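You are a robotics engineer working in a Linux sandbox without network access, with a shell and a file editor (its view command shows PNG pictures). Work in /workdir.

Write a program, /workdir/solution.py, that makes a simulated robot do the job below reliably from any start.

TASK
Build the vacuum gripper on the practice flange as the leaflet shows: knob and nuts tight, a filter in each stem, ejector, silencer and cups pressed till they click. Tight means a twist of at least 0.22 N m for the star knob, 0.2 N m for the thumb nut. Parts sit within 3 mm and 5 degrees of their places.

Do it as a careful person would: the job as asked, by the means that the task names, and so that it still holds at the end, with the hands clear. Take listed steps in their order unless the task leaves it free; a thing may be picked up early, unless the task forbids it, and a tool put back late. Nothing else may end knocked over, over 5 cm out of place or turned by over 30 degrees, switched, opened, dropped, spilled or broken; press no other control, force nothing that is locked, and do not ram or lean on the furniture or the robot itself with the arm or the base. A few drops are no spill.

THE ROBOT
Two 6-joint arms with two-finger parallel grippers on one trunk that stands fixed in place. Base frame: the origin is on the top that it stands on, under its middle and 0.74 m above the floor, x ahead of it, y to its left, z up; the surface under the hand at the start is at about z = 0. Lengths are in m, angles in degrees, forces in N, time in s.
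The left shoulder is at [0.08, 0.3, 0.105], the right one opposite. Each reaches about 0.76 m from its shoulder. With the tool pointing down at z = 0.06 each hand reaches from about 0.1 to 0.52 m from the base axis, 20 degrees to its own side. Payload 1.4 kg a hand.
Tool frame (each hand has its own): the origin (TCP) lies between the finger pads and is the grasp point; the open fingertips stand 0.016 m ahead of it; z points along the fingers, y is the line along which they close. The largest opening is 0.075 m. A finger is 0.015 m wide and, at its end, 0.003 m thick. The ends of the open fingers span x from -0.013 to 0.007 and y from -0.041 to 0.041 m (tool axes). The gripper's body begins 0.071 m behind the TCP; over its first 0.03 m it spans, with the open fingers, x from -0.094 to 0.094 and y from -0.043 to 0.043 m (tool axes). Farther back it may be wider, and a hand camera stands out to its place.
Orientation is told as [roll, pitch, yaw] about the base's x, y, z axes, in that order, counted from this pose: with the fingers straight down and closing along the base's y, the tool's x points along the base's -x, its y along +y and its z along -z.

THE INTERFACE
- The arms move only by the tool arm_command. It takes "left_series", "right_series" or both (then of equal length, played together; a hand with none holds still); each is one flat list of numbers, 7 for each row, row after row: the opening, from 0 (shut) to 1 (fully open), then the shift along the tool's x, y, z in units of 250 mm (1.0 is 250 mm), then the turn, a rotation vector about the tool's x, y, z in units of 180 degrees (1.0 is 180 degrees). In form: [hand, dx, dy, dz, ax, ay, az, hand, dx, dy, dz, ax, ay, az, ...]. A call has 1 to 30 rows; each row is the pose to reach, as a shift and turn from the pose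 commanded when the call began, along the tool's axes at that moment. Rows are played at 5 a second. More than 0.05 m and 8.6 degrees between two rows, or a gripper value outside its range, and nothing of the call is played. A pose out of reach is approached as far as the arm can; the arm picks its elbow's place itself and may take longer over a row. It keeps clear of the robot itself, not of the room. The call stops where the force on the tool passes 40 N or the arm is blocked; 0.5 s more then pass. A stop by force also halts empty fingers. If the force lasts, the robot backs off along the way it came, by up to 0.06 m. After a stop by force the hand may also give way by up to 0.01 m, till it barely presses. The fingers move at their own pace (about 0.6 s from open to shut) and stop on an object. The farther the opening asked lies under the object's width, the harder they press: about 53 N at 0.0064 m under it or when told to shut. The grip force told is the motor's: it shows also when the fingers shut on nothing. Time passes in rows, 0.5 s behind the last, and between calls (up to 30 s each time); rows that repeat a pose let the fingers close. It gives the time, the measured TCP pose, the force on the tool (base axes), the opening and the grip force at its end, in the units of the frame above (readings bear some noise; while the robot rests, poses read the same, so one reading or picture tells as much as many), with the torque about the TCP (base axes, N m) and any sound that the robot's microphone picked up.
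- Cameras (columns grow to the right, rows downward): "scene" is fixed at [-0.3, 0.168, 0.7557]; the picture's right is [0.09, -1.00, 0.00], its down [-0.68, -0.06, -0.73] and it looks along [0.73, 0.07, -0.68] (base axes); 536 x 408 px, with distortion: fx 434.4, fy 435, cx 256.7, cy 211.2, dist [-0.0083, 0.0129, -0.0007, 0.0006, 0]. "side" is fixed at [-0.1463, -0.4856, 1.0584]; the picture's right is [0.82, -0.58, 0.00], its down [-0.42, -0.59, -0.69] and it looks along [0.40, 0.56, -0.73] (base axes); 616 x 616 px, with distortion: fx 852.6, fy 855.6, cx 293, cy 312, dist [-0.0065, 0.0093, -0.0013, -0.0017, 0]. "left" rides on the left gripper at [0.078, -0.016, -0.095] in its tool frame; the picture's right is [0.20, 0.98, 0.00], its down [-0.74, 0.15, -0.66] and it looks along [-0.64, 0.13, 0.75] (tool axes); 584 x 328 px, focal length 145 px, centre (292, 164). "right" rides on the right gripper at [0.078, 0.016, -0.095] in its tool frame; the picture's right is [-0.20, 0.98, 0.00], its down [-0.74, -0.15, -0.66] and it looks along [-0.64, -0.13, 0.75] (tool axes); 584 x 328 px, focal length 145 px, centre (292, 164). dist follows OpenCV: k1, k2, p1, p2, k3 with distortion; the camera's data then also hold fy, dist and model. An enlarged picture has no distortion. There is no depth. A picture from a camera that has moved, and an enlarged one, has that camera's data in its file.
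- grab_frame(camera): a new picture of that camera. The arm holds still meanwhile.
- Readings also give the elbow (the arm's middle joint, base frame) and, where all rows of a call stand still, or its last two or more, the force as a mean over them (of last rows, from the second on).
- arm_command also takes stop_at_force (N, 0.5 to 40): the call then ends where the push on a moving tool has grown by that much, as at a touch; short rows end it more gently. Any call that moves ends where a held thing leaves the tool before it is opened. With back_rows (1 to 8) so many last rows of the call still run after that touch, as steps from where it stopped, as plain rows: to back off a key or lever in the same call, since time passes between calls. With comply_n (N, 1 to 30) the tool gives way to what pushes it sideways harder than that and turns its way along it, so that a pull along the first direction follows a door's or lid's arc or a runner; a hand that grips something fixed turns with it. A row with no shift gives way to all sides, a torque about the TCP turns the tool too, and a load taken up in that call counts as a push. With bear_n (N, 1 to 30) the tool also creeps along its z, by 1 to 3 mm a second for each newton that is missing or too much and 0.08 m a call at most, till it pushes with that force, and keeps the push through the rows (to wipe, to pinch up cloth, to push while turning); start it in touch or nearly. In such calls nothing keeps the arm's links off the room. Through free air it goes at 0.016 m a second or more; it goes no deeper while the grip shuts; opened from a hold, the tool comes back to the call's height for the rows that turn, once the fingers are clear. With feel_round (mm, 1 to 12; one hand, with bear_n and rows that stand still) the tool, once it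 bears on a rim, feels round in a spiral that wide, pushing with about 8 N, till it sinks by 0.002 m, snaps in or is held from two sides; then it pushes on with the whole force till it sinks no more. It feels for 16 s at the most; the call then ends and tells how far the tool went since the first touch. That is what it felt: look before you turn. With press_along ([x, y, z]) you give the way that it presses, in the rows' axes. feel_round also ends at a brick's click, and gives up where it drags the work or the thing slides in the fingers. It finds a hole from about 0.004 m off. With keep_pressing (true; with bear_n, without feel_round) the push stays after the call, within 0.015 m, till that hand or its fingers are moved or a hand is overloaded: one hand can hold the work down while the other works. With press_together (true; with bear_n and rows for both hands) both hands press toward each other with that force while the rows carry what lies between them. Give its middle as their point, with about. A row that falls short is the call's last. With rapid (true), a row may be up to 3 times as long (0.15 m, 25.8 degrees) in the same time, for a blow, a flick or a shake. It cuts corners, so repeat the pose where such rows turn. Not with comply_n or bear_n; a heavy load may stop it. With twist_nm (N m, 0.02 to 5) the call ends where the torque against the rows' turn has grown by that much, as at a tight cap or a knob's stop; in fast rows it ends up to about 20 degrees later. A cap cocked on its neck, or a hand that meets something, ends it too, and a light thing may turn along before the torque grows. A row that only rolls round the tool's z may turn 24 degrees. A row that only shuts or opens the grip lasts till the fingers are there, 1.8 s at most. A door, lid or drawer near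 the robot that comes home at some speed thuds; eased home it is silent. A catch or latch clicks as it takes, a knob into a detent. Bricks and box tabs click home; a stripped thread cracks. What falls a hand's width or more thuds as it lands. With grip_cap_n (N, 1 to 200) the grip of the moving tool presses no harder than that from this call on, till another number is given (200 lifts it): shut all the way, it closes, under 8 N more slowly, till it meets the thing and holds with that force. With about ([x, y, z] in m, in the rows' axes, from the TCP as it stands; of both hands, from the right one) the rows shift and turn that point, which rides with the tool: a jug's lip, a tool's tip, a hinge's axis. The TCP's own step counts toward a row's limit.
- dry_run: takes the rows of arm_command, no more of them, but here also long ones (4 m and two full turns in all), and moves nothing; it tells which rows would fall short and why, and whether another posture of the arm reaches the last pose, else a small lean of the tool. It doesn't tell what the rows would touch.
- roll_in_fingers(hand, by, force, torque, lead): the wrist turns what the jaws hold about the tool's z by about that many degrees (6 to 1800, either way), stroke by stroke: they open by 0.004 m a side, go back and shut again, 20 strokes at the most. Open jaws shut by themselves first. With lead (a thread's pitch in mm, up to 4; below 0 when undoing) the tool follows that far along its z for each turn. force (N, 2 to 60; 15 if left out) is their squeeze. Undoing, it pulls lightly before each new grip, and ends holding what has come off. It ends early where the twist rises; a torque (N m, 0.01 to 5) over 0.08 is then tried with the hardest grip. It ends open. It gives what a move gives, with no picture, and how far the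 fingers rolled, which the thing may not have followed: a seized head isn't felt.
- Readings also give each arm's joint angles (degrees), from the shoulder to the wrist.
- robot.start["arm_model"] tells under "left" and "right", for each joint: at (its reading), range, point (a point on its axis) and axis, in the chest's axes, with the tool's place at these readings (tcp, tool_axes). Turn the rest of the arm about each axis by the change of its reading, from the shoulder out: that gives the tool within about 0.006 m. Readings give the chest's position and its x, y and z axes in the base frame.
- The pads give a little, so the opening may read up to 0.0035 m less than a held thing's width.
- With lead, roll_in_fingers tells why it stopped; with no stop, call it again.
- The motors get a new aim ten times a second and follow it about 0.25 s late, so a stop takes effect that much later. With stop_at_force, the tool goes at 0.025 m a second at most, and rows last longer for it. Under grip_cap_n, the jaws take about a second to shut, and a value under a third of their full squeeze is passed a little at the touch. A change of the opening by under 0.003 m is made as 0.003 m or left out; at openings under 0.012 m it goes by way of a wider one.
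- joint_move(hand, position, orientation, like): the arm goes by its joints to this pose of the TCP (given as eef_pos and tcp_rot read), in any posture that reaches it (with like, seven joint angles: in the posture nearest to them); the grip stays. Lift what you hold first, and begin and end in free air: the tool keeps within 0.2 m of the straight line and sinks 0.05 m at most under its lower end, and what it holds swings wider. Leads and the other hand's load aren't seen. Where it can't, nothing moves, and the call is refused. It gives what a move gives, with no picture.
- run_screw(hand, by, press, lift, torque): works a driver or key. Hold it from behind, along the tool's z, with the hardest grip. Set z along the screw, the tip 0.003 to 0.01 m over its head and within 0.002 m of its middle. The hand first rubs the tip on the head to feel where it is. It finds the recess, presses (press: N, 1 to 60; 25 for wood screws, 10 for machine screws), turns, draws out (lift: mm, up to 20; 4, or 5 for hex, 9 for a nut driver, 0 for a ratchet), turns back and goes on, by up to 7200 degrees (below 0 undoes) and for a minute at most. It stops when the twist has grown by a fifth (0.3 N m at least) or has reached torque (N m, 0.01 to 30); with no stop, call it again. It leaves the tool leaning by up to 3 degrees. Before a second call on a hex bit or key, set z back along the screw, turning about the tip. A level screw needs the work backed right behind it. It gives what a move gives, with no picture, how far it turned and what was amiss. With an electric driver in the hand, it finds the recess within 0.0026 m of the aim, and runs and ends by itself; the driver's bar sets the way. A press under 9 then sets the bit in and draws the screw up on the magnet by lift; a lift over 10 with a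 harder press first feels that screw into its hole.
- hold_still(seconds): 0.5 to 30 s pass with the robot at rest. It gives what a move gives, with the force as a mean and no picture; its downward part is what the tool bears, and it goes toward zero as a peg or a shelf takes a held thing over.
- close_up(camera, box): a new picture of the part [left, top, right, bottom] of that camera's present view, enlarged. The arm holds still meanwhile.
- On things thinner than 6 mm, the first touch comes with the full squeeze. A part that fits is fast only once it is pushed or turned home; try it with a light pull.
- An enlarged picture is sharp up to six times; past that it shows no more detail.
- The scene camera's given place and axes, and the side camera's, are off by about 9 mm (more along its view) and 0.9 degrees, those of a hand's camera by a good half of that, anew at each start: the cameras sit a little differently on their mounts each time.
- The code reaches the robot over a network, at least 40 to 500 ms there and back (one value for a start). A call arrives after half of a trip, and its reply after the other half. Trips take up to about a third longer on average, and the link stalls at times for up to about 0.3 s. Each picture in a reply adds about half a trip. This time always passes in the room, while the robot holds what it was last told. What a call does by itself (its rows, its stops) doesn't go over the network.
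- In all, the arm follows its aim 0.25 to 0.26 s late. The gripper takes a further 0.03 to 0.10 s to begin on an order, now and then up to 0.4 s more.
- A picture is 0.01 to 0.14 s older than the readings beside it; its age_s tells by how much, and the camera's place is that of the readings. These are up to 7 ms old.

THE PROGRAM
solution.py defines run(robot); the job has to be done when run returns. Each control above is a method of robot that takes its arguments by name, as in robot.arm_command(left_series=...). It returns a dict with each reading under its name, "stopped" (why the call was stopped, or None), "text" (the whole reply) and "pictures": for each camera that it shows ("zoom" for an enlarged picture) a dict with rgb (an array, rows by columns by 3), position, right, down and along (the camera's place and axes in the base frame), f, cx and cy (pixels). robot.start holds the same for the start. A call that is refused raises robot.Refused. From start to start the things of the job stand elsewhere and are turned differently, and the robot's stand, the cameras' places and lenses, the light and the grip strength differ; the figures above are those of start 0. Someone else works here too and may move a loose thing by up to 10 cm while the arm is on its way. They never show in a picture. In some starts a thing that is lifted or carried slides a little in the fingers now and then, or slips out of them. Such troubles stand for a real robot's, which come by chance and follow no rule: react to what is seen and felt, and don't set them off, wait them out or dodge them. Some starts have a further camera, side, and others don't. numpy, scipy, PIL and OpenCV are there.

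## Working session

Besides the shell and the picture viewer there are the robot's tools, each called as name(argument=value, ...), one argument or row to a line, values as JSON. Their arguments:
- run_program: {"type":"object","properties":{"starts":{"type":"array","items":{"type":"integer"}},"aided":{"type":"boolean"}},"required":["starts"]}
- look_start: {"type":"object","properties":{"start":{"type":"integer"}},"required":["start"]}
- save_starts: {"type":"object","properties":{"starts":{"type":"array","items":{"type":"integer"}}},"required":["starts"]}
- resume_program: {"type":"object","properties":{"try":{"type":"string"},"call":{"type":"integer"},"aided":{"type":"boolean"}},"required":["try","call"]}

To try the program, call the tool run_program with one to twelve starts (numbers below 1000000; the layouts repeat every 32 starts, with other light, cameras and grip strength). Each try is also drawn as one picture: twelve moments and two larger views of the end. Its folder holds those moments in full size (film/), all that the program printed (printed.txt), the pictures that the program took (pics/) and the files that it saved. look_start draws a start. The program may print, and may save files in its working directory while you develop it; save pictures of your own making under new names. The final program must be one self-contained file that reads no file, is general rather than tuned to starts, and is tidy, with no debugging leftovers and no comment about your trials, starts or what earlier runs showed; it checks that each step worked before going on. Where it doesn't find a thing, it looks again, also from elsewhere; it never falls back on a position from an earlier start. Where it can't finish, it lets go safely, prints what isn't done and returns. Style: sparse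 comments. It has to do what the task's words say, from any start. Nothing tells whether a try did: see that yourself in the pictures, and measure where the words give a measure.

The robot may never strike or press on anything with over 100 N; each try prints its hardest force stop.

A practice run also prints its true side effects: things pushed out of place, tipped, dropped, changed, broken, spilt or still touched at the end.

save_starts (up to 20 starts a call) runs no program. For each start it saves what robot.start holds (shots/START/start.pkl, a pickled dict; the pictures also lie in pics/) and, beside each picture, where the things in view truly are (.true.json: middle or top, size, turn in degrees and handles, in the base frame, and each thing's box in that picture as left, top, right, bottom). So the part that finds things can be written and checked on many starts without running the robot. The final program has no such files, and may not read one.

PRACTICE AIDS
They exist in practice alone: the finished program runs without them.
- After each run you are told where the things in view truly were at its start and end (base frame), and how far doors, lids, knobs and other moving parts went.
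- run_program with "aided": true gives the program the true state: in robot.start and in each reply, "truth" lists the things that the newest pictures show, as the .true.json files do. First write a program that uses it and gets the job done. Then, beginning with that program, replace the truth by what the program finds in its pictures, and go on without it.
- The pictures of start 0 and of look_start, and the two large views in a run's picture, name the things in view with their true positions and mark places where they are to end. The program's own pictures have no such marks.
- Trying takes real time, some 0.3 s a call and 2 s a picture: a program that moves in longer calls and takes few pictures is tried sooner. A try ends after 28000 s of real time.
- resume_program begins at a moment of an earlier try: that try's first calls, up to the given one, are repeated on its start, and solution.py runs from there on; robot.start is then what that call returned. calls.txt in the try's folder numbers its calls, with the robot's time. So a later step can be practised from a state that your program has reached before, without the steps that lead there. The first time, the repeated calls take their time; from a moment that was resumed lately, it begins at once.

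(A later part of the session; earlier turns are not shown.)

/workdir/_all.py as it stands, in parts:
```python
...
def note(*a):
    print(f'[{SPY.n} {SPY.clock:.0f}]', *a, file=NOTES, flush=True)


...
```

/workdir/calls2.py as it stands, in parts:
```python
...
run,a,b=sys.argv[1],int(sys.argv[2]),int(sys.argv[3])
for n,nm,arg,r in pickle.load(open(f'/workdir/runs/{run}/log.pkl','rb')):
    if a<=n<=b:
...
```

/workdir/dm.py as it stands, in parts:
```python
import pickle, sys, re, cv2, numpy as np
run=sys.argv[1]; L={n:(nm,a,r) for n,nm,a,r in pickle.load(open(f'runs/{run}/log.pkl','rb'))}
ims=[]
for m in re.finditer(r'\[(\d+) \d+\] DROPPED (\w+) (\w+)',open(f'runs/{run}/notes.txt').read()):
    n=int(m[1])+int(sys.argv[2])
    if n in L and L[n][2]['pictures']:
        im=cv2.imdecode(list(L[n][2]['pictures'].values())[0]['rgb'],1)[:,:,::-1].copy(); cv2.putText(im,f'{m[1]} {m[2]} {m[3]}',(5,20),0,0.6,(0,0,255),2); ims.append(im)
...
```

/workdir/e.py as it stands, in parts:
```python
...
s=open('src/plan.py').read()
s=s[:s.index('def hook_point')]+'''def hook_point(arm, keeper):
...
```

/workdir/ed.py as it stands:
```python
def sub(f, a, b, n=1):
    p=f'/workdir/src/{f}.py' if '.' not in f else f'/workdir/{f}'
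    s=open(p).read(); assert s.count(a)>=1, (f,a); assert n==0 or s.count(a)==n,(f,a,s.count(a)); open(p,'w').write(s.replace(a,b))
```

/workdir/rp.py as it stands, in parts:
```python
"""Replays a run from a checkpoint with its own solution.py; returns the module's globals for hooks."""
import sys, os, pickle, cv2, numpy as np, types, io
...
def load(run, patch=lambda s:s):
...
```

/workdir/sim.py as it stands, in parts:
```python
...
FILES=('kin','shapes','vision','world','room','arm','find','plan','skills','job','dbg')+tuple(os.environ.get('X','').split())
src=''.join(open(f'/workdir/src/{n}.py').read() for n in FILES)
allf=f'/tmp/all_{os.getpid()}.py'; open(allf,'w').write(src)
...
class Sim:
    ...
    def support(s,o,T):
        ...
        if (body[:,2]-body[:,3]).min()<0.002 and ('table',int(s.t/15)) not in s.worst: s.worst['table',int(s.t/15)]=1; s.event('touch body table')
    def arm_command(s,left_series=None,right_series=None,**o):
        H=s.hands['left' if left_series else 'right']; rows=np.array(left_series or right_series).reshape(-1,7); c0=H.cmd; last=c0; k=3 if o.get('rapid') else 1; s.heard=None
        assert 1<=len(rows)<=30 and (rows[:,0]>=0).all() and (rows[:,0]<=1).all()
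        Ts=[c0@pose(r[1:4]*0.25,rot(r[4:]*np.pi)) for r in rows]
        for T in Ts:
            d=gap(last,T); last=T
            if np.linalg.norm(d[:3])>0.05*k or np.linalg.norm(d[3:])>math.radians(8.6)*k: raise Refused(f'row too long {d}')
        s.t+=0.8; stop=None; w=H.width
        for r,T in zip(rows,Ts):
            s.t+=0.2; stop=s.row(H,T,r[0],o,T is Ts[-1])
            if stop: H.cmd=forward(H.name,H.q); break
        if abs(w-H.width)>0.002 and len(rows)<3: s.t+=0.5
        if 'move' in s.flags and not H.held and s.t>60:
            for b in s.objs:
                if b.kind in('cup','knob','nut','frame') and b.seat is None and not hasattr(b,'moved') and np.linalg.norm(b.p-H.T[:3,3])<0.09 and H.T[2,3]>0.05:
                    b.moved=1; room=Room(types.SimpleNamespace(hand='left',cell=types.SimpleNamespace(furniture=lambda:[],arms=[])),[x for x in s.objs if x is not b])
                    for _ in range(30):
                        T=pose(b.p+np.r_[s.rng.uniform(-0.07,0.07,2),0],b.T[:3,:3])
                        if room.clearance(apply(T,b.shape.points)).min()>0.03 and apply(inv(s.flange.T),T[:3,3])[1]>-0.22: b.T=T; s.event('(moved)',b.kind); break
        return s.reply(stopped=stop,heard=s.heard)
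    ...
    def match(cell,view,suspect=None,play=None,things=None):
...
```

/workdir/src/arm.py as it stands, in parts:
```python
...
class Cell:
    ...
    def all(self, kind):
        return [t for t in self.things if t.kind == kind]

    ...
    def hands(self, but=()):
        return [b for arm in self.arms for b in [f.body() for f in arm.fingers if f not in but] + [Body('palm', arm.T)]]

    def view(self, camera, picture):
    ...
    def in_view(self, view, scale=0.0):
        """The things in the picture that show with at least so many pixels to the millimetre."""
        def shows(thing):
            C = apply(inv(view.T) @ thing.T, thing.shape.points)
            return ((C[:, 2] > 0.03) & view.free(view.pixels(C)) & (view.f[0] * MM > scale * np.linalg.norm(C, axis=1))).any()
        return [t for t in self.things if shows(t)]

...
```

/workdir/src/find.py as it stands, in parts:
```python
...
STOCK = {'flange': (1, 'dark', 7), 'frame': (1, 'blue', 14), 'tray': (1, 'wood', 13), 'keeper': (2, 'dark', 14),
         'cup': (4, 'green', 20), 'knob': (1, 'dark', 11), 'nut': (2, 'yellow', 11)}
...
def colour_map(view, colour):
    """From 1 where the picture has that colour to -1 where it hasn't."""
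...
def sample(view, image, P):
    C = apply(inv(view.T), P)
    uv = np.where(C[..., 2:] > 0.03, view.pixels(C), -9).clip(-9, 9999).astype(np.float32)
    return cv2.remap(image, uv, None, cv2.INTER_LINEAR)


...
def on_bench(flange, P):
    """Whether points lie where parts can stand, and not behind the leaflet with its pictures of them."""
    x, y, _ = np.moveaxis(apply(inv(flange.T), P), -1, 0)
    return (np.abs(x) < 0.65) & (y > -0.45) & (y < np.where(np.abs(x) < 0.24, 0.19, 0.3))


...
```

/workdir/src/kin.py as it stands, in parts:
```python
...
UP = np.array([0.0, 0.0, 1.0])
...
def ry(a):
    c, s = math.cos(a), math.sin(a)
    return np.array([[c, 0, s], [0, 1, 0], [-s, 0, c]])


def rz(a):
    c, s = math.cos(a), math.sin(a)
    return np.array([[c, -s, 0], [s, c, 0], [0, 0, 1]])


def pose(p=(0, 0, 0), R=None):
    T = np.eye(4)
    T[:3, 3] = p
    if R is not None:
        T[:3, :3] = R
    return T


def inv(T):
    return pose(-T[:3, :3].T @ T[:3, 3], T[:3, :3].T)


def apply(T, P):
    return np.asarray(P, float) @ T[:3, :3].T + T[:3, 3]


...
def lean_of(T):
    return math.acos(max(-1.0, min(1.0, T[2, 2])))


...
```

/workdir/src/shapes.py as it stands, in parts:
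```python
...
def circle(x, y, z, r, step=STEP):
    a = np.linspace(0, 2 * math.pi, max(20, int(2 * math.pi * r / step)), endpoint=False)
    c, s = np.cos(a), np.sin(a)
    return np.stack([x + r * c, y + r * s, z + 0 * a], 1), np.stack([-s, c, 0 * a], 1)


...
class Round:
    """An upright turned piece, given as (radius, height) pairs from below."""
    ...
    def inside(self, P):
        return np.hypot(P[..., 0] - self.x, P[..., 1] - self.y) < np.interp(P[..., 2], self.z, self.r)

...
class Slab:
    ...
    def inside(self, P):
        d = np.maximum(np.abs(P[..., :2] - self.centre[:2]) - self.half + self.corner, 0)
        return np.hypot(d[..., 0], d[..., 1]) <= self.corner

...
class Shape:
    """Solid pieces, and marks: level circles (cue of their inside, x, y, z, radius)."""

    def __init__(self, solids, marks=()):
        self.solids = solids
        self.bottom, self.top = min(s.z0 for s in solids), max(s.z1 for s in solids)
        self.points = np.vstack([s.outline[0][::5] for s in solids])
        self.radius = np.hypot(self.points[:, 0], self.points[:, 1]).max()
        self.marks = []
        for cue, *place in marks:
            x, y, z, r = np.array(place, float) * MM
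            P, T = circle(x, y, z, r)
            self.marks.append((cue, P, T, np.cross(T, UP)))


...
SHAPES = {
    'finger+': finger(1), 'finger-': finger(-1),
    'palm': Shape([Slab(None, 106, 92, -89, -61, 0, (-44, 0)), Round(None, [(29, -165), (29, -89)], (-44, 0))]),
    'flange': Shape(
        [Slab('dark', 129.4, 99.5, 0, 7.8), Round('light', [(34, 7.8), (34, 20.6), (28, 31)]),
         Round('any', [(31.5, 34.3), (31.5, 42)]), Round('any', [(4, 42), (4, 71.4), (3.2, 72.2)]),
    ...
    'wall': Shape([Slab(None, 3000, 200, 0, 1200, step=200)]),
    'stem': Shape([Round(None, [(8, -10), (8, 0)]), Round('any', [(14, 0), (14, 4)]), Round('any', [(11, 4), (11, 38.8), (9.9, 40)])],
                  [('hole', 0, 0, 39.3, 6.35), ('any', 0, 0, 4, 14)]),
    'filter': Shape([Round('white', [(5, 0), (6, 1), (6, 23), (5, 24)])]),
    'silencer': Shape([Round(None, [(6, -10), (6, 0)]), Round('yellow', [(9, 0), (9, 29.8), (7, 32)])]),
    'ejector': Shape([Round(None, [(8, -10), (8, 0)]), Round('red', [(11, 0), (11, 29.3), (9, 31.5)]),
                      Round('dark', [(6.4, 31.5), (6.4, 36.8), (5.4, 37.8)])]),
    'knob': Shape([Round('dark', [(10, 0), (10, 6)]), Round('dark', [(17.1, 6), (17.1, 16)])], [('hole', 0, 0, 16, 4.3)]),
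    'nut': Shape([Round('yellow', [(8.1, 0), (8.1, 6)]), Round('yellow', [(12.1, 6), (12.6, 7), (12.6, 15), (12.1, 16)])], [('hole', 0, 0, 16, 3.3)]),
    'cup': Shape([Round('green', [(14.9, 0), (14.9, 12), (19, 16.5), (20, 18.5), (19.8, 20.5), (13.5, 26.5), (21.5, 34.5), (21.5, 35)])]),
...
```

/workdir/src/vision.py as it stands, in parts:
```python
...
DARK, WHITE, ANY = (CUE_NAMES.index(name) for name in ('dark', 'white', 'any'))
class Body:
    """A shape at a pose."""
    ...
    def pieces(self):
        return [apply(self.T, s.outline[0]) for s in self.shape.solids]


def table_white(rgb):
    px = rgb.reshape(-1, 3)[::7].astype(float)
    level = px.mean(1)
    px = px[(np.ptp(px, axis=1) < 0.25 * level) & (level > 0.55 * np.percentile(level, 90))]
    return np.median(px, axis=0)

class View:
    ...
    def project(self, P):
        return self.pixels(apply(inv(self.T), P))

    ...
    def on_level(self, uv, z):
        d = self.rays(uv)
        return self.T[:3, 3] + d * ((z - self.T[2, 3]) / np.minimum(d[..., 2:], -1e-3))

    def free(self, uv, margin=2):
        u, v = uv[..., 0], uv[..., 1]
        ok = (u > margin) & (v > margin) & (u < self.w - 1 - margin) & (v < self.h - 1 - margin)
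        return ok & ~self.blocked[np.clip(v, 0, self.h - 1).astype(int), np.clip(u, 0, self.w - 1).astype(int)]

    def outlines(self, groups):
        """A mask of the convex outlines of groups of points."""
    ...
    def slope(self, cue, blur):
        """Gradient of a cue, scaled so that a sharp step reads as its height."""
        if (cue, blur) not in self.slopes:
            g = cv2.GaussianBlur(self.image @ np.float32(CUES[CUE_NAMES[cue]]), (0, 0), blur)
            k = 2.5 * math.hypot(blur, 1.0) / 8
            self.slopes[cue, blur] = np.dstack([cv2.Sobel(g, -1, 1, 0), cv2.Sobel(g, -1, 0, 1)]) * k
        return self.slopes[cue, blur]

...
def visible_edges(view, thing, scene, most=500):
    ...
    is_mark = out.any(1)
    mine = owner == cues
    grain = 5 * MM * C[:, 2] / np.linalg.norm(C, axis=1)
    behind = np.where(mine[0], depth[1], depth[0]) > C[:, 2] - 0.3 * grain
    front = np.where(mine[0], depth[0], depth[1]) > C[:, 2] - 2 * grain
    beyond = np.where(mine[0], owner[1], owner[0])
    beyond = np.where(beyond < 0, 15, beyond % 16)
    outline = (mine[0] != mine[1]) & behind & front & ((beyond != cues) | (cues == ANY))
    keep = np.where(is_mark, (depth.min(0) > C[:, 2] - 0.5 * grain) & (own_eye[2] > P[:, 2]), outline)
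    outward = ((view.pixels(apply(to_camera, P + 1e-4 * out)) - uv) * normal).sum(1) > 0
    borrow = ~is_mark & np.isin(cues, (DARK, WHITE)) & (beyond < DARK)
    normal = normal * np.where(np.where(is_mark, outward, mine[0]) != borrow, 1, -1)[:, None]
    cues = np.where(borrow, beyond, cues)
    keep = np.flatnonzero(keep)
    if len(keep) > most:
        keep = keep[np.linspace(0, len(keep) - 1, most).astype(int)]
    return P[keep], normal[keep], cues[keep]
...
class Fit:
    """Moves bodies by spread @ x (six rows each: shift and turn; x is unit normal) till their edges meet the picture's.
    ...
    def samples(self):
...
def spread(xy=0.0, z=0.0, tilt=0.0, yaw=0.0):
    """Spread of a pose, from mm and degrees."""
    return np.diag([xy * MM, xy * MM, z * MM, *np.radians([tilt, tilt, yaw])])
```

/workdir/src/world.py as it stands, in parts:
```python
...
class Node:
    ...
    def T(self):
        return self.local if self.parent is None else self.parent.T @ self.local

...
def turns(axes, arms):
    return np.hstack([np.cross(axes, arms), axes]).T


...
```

View /workdir/v/m.png

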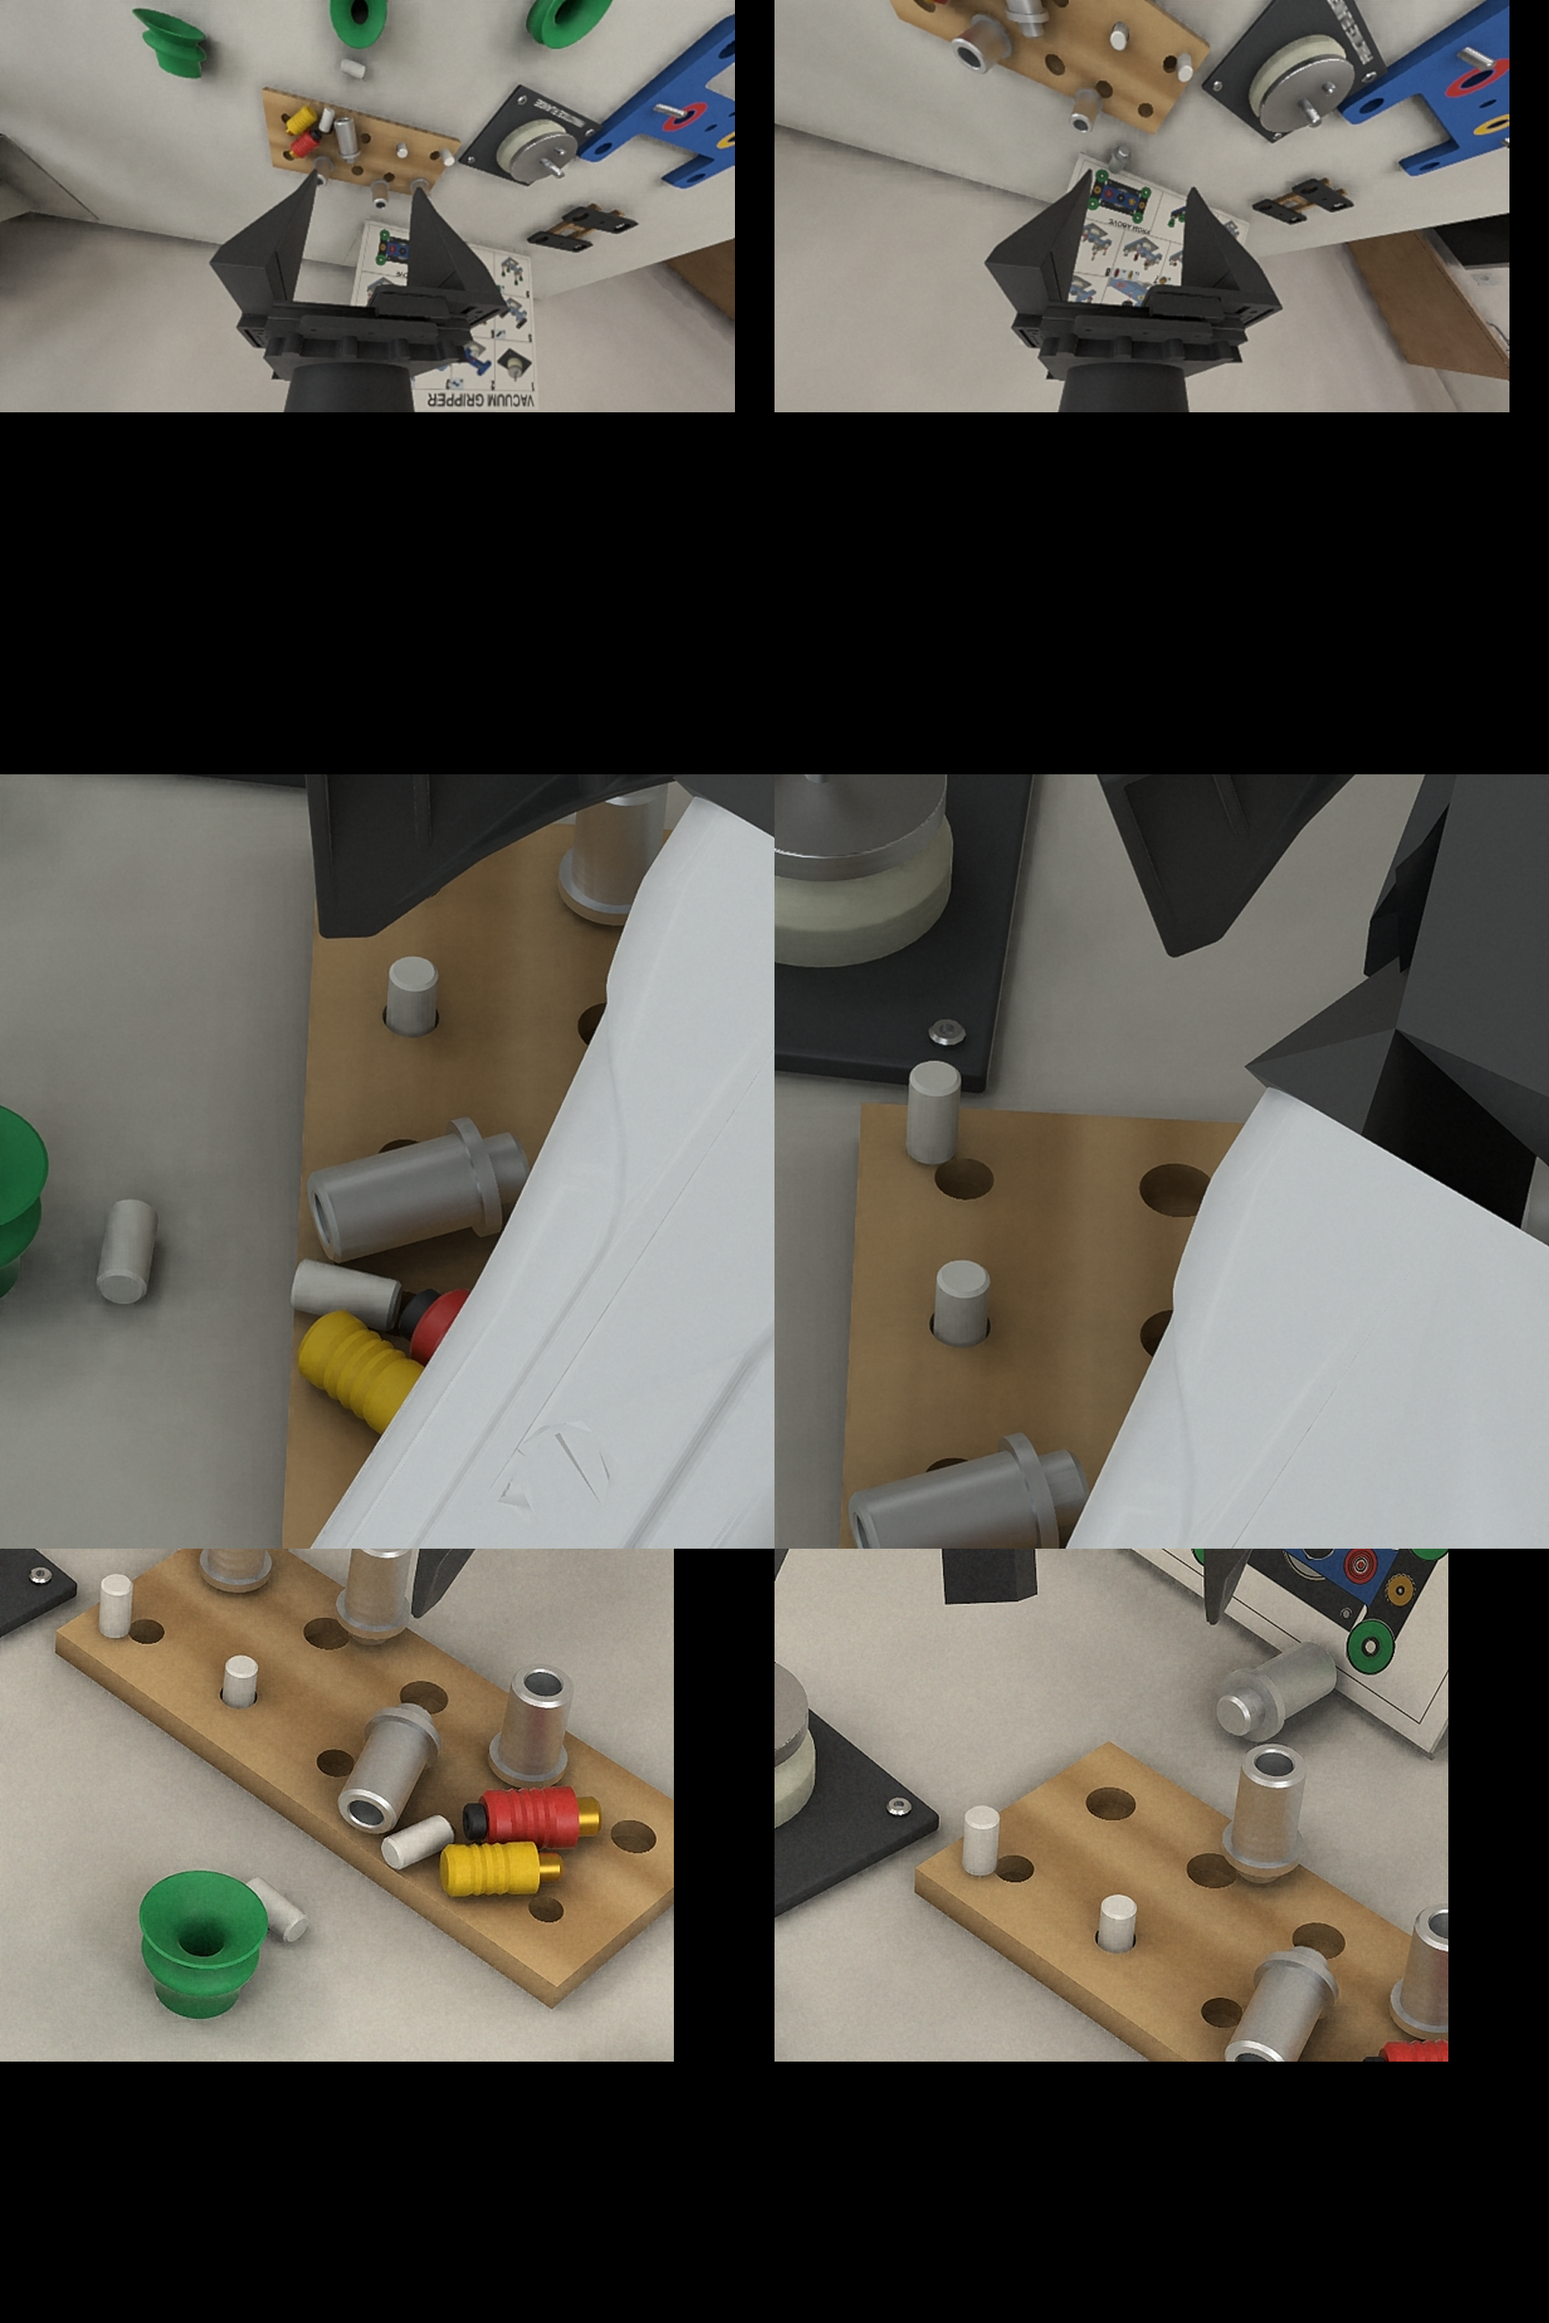

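```bash
cd /workdir; cp -r src old/src_045; cat ed.py; python3 - <<'EOF'
from ed import sub
sub('shapes', """    'stem': Shape([Round(None, [(8, -10), (8, 0)]),""", """    'stem': Shape([Round('any', [(7, -10), (8, -9), (8, 0)]),""")
sub('shapes', """Shape([Round(None, [(6, -10), (6, 0)]), Round('yellow'""", """Shape([Round('yellow', [(6, -10), (6, 0)]), Round('yellow'""")
sub('shapes', """Shape([Round(None, [(8, -10), (8, 0)]), Round('red'""", """Shape([Round('yellow', [(8, -10), (8, 0)]), Round('red'""")
sub('shapes', """[('hole', 0, 0, 16, 4.3)]),
    'nut': Shape([Round('yellow', [(8.1, 0), (8.1, 6)]), Round('yellow', [(12.1, 6), (12.6, 7), (12.6, 15), (12.1, 16)])], [('hole', 0, 0, 16, 3.3)]),""",
"""[('hole', 0, 0, z, 4.3) for z in (0, 16)]),
    'nut': Shape([Round('yellow', [(8.1, 0), (8.1, 6)]), Round('yellow', [(12.1, 6), (12.6, 7), (12.6, 15), (12.1, 16)])],
                 [('hole', 0, 0, z, 3.3) for z in (0, 16)]),""")
sub('shapes', """and marks: level circles (cue of their inside, x, y, z, radius).""", """and marks: level circles (cue of their inside, x, y, z, radius), which face down at z = 0 and else up.""")
sub('vision', """& (own_eye[2] > P[:, 2]), outline)""", """& ((own_eye[2] > P[:, 2]) == (P[:, 2] > 0)), outline)""")
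sub('vision', """        return [apply(self.T, s.outline[0]) for s in self.shape.solids]
""", """        return [apply(self.T, s.outline[0]) for s in self.shape.solids]

    def middle(self):
        return apply(self.T, (self.shape.bottom + self.shape.top) / 2 * UP)

    def floor(self):
        return np.vstack(self.pieces())[:, 2].min()
""")
EOF
cat > src/stray.py <<'EOF'


# Round kinds, which may topple: their colour, and the leans (degrees) at which they come to rest.
RESTS = {'stem': ('pale', (0, 95, 180)), 'filter': ('pale', (0, 90)), 'silencer': ('yellow', (0, 90, 180)), 'ejector': ('red', (0, 90, 180)),
         'cup': ('green', (0, 87, 180)), 'knob': ('dark', (0, 50, 90, 180)), 'nut': ('yellow', (0, 56, 90, 180))}


def resting(kind, R, p, floor):
    """The pose of a part that rests, turned by R, on a floor with its middle over p."""
    body = Body(kind, pose(R=R))
    return pose([*(p - body.middle())[:2], floor - body.floor()], R)


def stray_patches(cell, view, kind, most=4):
    """Points at which the view shows a patch of a kind's colour that no known thing explains."""
    colour, shape, pitch = RESTS[kind][0], SHAPES[kind], 0.002
    known = [apply(t.T, s.outline[0]) for t in cell.things for s in t.shape.solids if s.cue == colour or not isinstance(s, Slab)]
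    known += [apply(t.T, mark[1]) for t in cell.things for mark in t.shape.marks] + [p for b in cell.hands() for p in b.pieces()]
    covered = cv2.dilate(np.uint8(view.outlines(known) | view.blocked), np.ones((5, 5)))
    x, y = np.meshgrid(np.arange(-0.05, 1.05, pitch), np.arange(-0.85, 0.85, pitch))
    P = np.dstack([x, y, np.full_like(x, 0.015)])
    signs = sample(view, np.where(covered, np.float32(0), (colour_map(view, colour) + 1) / 2), P)
    signs *= view.T[2, 3] > 0.35 * np.linalg.norm(P - view.T[:3, 3], axis=2)
    size = math.sqrt(shape.radius * (shape.top - shape.bottom) / 2) / pitch
    score = (cv2.GaussianBlur(signs, (0, 0), 0.6 * size) - cv2.GaussianBlur(signs, (0, 0), 2 * size)) * on_bench(cell.all('flange')[0], P)
    found = []
    while len(found) < most and score.max() > 0.15:
        k = np.unravel_index(score.argmax(), score.shape)
        found.append(P[k])
        note('   patch', kind, P[k] * 1e3, '%.2f' % score[k])
        score[np.hypot(x - x[k], y - y[k]) < 2.5 * size * pitch] = 0
    return found


def resting_poses(cell, view, kind, p):
    """The poses in which a part that shows at a point may rest on the table or on a plate, or stand in a pocket."""
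    uv = view.project(p)
    plates = [(t, s) for t in cell.things for s in t.shape.solids if isinstance(s, Slab)]
    for lean in RESTS[kind][1]:
        for yaw in range(0, 180 if kind == 'filter' else 360, 30) if lean % 180 else [0]:
            R = rz(math.radians(yaw)) @ ry(math.radians(lean))
            height, floors = Body(kind, resting(kind, R, p, 0)).middle()[2], {0.0}
            for thing, plate in plates:
                top = round(thing.p[2] + plate.z1, 4)
                if plate.inside(apply(inv(thing.T), view.on_level(uv, top + height))):
                    floors |= {top, top - 0.01 * (thing.kind == 'tray' and not lean and kind not in STOCK)}
            for floor in floors:
                yield resting(kind, R, view.on_level(uv, floor + height), floor)


def resting_spread(body, xy, z, pitch, yaw):
    """Spread of a round part that turns about its middle, but not about its own axis; from mm and degrees."""
    lying = abs(body.T[2, 2]) < 0.99
    axes = np.radians([pitch * body.T[:3, 1], yaw * UP]) * lying
    return np.hstack([spread(xy, z)[:, :3], turns(axes, body.T[:3, 3] - body.middle())])


def identify(cell, view, kind, p):
    """Takes a stray part in, in the resting pose that explains a close-up best."""
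    others = [t.body() for t in cell.in_view(view)] + cell.hands()
    bodies = [Body(kind, T) for T in resting_poses(cell, view, kind, p)]
    fits = [Fit(view, [body], resting_spread(body, 4, 1, 5, 10), others) for body in bodies]
    fits.sort(key=lambda fit: fit.count[0] * (0.55 - fit.support[0]))
    for fit in fits[:4]: note('     guess', '%.2f/%d' % (fit.support[0], fit.count[0]), '%.0f' % (fit.count[0] * (fit.support[0] - 0.55)), fit.bodies[0].middle() * 1e3, 'lean %.0f yaw %.0f' % (math.degrees(lean_of(fit.bodies[0].T)), math.degrees(math.atan2(*fit.bodies[0].T[1::-1, 2]))))
    return fits[0]
EOF
python3 - <<'EOF'
from ed import sub
sub('find', """              'dark': lambda: np.minimum(0.5 - level, 0.4 - np.abs(r - b) - np.abs(g - (r + b) / 2))}[colour]()""",
"""              'dark': lambda: np.minimum(0.5 - level, 0.4 - tint),
              'pale': lambda: np.min([level - 0.45, 0.35 - tint, 4 * np.linalg.norm(view.slope(WHITE, 1), axis=2) - 0.2], 0)}[colour]()""")
sub('find', """    excess = {""", """    tint = np.abs(r - b) + np.abs(g - (r + b) / 2)
    excess = {""")
EOF
cat > ts.py <<'EOF'
"""Offline test of the stray finder on logged drops: ts.py run [checkpoints]"""
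import sys, os, re, pickle, time, types, cv2, numpy as np
src=''.join(open(f'/workdir/src/{n}.py').read() for n in 'kin shapes vision world room arm find stray plan skills job dbg'.split())
m=types.ModuleType('solution'); sys.modules['solution']=m; g=m.__dict__; open('/tmp/ts_all.py','w').write(src); exec(compile(src,'/tmp/ts_all.py','exec'),g)
run=sys.argv[1]; d=f'/workdir/runs/{run}'; L={n:(nm,a,r) for n,nm,a,r in pickle.load(open(d+'/log.pkl','rb'))}
os.makedirs('/tmp/ts',exist_ok=True); os.chdir('/tmp/ts'); g['SPY']=types.SimpleNamespace(n=0,clock=0); g['NOTES']=sys.stdout; g['KEEP']=False
def pic(n): p=list(L[n][2]['pictures'].values())[0]; return dict(p,rgb=cv2.imdecode(p['rgb'],1))
globals().update({k:g[k] for k in g if not k.startswith('__') and k not in('run','main','m')})
ims=[]
for mm in re.finditer(r'\[(\d+) \d+\] DROPPED (\w+)',open(d+'/notes.txt').read()):
    n,kind=int(mm[1]),mm[2]
    if len(sys.argv)>2 and str(n) not in sys.argv[2:] and kind not in sys.argv[2:]: continue
    b=g['restore'](run,n); cell=b.cell; cams={c.name:c for c in [b.arm.camera]+cell.fixed}
    print('=====',n,kind,[(np.round(np.array(t['centre'])*1e3).tolist(),t.get('tilt')) for t in L[n+1][2]['truth'] if t['name'].endswith(kind)])
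    views=[cell.view(cams[L[k][1]['camera']],pic(k)) for k in range(n+1,n+5) if L[k][0]!='arm_command']
    for v in views: cell.match(v); v.T=v.camera.T
    for p in stray_patches(cell,views[0],kind):
        for v in views[1:]:
            if v.free(v.project(p),25):
                t0=time.time(); q=p if v.camera is views[0].camera else min(stray_patches(cell,v,kind) or [p],key=lambda q:np.linalg.norm(q-p))
                print('  --',v.camera.name); f=identify(cell,v,kind,q); print('  cpu %.1f'%(time.time()-t0))
                im=v.rgb[:,:,::-1].copy(); uv=f.samples()[0]
                for u,ok in zip(uv,getattr(f,'found',[0]*len(uv))): cv2.circle(im,tuple(int(x) for x in u*16),10,(0,255,255) if ok else (255,0,255),-1,cv2.LINE_AA,4)
                c=v.project(q).astype(int); im=np.pad(im,((100,100),(100,100),(0,0)))[c[1]:c[1]+200,c[0]:c[0]+200].copy()
                cv2.putText(im,f'{n} {kind[:4]} {v.camera.name} {f.support[0]:.2f}/{f.count[0]}',(2,12),0,0.4,(0,0,255),1); ims.append(im)
                if not os.environ.get('ALL'): break
while len(ims)%8: ims.append(0*ims[0])
if ims: cv2.imwrite('/workdir/v/m.png',np.vstack([np.hstack(ims[i:i+8]) for i in range(0,len(ims),8)]))
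EOF
rm -f v/*.png; python3 ts.py 045_start76 37 57 78 98 119 139 159 180 2>&1 | grep -v "  look" | cut -c7-150
```

```text
def sub(f, a, b, n=1):
    p=f'/workdir/src/{f}.py' if '.' not in f else f'/workdir/{f}'
    s=open(p).read(); assert s.count(a)>=1, (f,a); assert n==0 or s.count(a)==n,(f,a,s.count(a)); open(p,'w').write(s.replace(a,b))
37 stem [([449.0, 118.0, 29.0], 0), ([420.0, 65.0, 37.0], 0), ([387.0, 45.0, 29.0], 0), ([356.0, 8.0, 29.0], 0)]
    patch stem [600. 326.  15.] 0.52
    patch stem [724. 392.  15.] 0.51
    patch stem [642. 298.  15.] 0.47
    patch stem [570. 428.  15.] 0.44
57 filter [([411.0, 150.0, 16.0], 0), ([380.0, 114.0, 16.0], 0), ([349.0, 77.0, 16.0], 0), ([324.0, 55.0, 18.0], 90)]
    patch filter [466.  88.  15.] 0.63
    patch filter [362. -30.  15.] 0.63
    patch filter [414. 346.  15.] 0.59
    patch filter [402.   8.  15.] 0.58
    patch filter [332.  50.  15.] 0.41
    patch filter [246.  -4.  15.] 0.37
    patch filter [422.  64.  15.] 0.36
    patch filter [306. -54.  15.] 0.34
cene
      guess 0.82/11 3 [329.44 -49.53   6.76] lean 91 yaw 101
      guess 0.58/38 1 [323.48 -51.62   6.37] lean 87 yaw 141
      guess 0.59/22 1 [329.22 -49.81   6.76] lean 89 yaw 69
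      guess 0.56/27 0 [324.67 -52.42   6.55] lean 93 yaw 144
0.2
    patch filter [332.  50.  15.] 0.41
    patch filter [246.  -4.  15.] 0.37
    patch filter [422.  64.  15.] 0.36
    patch filter [306. -54.  15.] 0.34
cene
      guess 0.71/17 3 [425.62  65.25  27.07] lean 0 yaw 0
      guess 0.68/19 3 [424.86  59.72  20.55] lean 83 yaw 103
      guess 0.67/18 2 [431.72  62.37  21.06] lean 90 yaw 1
      guess 0.64/14 1 [422.87  59.39  20.48] lean 94 yaw 73
0.2
78 silencer []
    patch silencer [300.  20.  15.] 0.65
eft
      guess 0.68/94 12 [299.09  19.47  19.79] lean 87 yaw 100
      guess 0.86/37 12 [301.49  25.69   9.95] lean 78 yaw -84
      guess 0.79/39 10 [303.21  16.64  10.1 ] lean 95 yaw 98
      guess 0.95/19 8 [302.87  16.01   9.39] lean 94 yaw 95
0.5
98 filter [([411.0, 163.0, 24.0], 0), ([380.0, 114.0, 16.0], 0), ([349.0, 77.0, 16.0], 0), ([324.0, 55.0, 18.0], 90)]
    patch filter [388.  -4.  15.] 0.63
    patch filter [462.  82.  15.] 0.63
    patch filter [504. 318.  15.] 0.60
    patch filter [502. 490.  15.] 0.57
    patch filter [330.  52.  15.] 0.46
    patch filter [368. 232.  15.] 0.39
    patch filter [404. 194.  15.] 0.39
    patch filter [384. 216.  15.] 0.37
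cene
      guess 0.53/45 -1 [413.83 181.92   5.96] lean 93 yaw 32
      guess 0.50/46 -2 [412.71 182.71   5.92] lean 89 yaw 49
      guess 0.43/70 -9 [409.07 197.82   5.77] lean 90 yaw 135
      guess 0.40/65 -10 [409.11 197.8    5.76] lean 94 yaw 131
0.3
119 stem [([449.0, 118.0, 29.0], 0), ([420.0, 65.0, 37.0], 0), ([335.0, 54.0, 29.0], 75), ([356.0, 8.0, 29.0], 0)]
]    patch stem [598. 326.  15.] 0.53
]    patch stem [722. 394.  15.] 0.53
]    patch stem [ 200. -350.   15.] 0.48
]    patch stem [642. 292.  15.] 0.48
139 cup [([320.0, 266.0, 18.0], 0), ([249.0, 122.0, 18.0], 0), ([196.0, -37.0, 20.0], 90), ([58.0, 72.0, 18.0], 0)]
]    patch cup [198. -28.  15.] 0.47
]    patch cup [304.  20.  15.] 0.20
]    patch cup [200. -34.  15.] 0.69
cene
]      guess 0.97/220 93 [199.06 -36.19  19.55] lean 90 yaw 128
]      guess 0.98/214 91 [199.13 -36.21  19.47] lean 90 yaw 128
]      guess 0.40/210 -32 [193.9  -31.64  20.58] lean 91 yaw -30
]      guess 0.39/225 -37 [195.93 -32.96  20.57] lean 86 yaw -53
0.6
159 nut []
]    patch nut [134.  56.  15.] 0.65
]    patch nut [302.  24.  15.] 0.61
]    patch nut [318.   4.  15.] 0.17
]    patch nut [132.  42.  15.] 0.71
ide
]      guess 0.96/135 56 [135.54  47.4    8.39] lean 180 yaw 0
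]      guess 0.81/139 36 [133.52  43.98   7.7 ] lean 0 yaw 0
]      guess 0.80/132 33 [132.14  44.94  10.92] lean 52 yaw -73
]      guess 0.77/137 31 [134.99  43.12  10.95] lean 50 yaw -168
0.7
180 ejector []
]    patch ejector [324.   6.  15.] 0.57
eft
]      guess 0.60/133 7 [320.24   7.73  22.26] lean 91 yaw 100
]      guess 0.64/75 7 [326.03   3.98  11.03] lean 82 yaw 104
]      guess 0.58/76 2 [326.37   3.77  10.65] lean 83 yaw 104
]      guess 0.48/71 -5 [325.9    6.1   10.72] lean 90 yaw -79
0.8
```

```bash
cd /workdir; cat > ts2.py <<'EOF'
exec(open('/workdir/ts.py').read().split('ims=[]')[0])
ims=[]
for n in map(int,sys.argv[2:]):
    b=g['restore'](run,n); cell=b.cell; v=cell.view(b.arm.camera,pic(n+1)); cell.match(v); v.T=v.camera.T
    kind=b.dropped[0]; colour=RESTS[kind][0]
    known = [apply(t.T, s.outline[0]) for t in cell.things for s in t.shape.solids if s.cue == colour or not isinstance(s, Slab)]
    known += [apply(t.T, mark[1]) for t in cell.things for mark in t.shape.marks] + [p for b in cell.hands() for p in b.pieces()]
    covered = cv2.dilate(np.uint8(v.outlines(known) | v.blocked), np.ones((5, 5)))
    s=((colour_map(v,colour)+1)*127).astype(np.uint8); im=np.dstack([s,s,s]); im[covered>0,0]=160
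    ims.append(np.hstack([v.rgb[:,:,::-1],im]))
cv2.imwrite('/workdir/v/p.png',cv2.resize(np.vstack(ims),None,fx=1.3,fy=1.3))
EOF
python3 ts2.py 045_start76 37 200 >/dev/null; python3 ts.py 045_start76 78 180 >/dev/null; python3 -c "
import cv2,numpy as np
a=cv2.imread('v/p.png'); b=cv2.resize(cv2.imread('v/m.png')[:200,:400],None,fx=2,fy=2); c=np.zeros((400,a.shape[1],3),np.uint8); c[:,:800]=b; cv2.imwrite('v/p.png',np.vstack([a,c]))"
```

```text
(no output)
```

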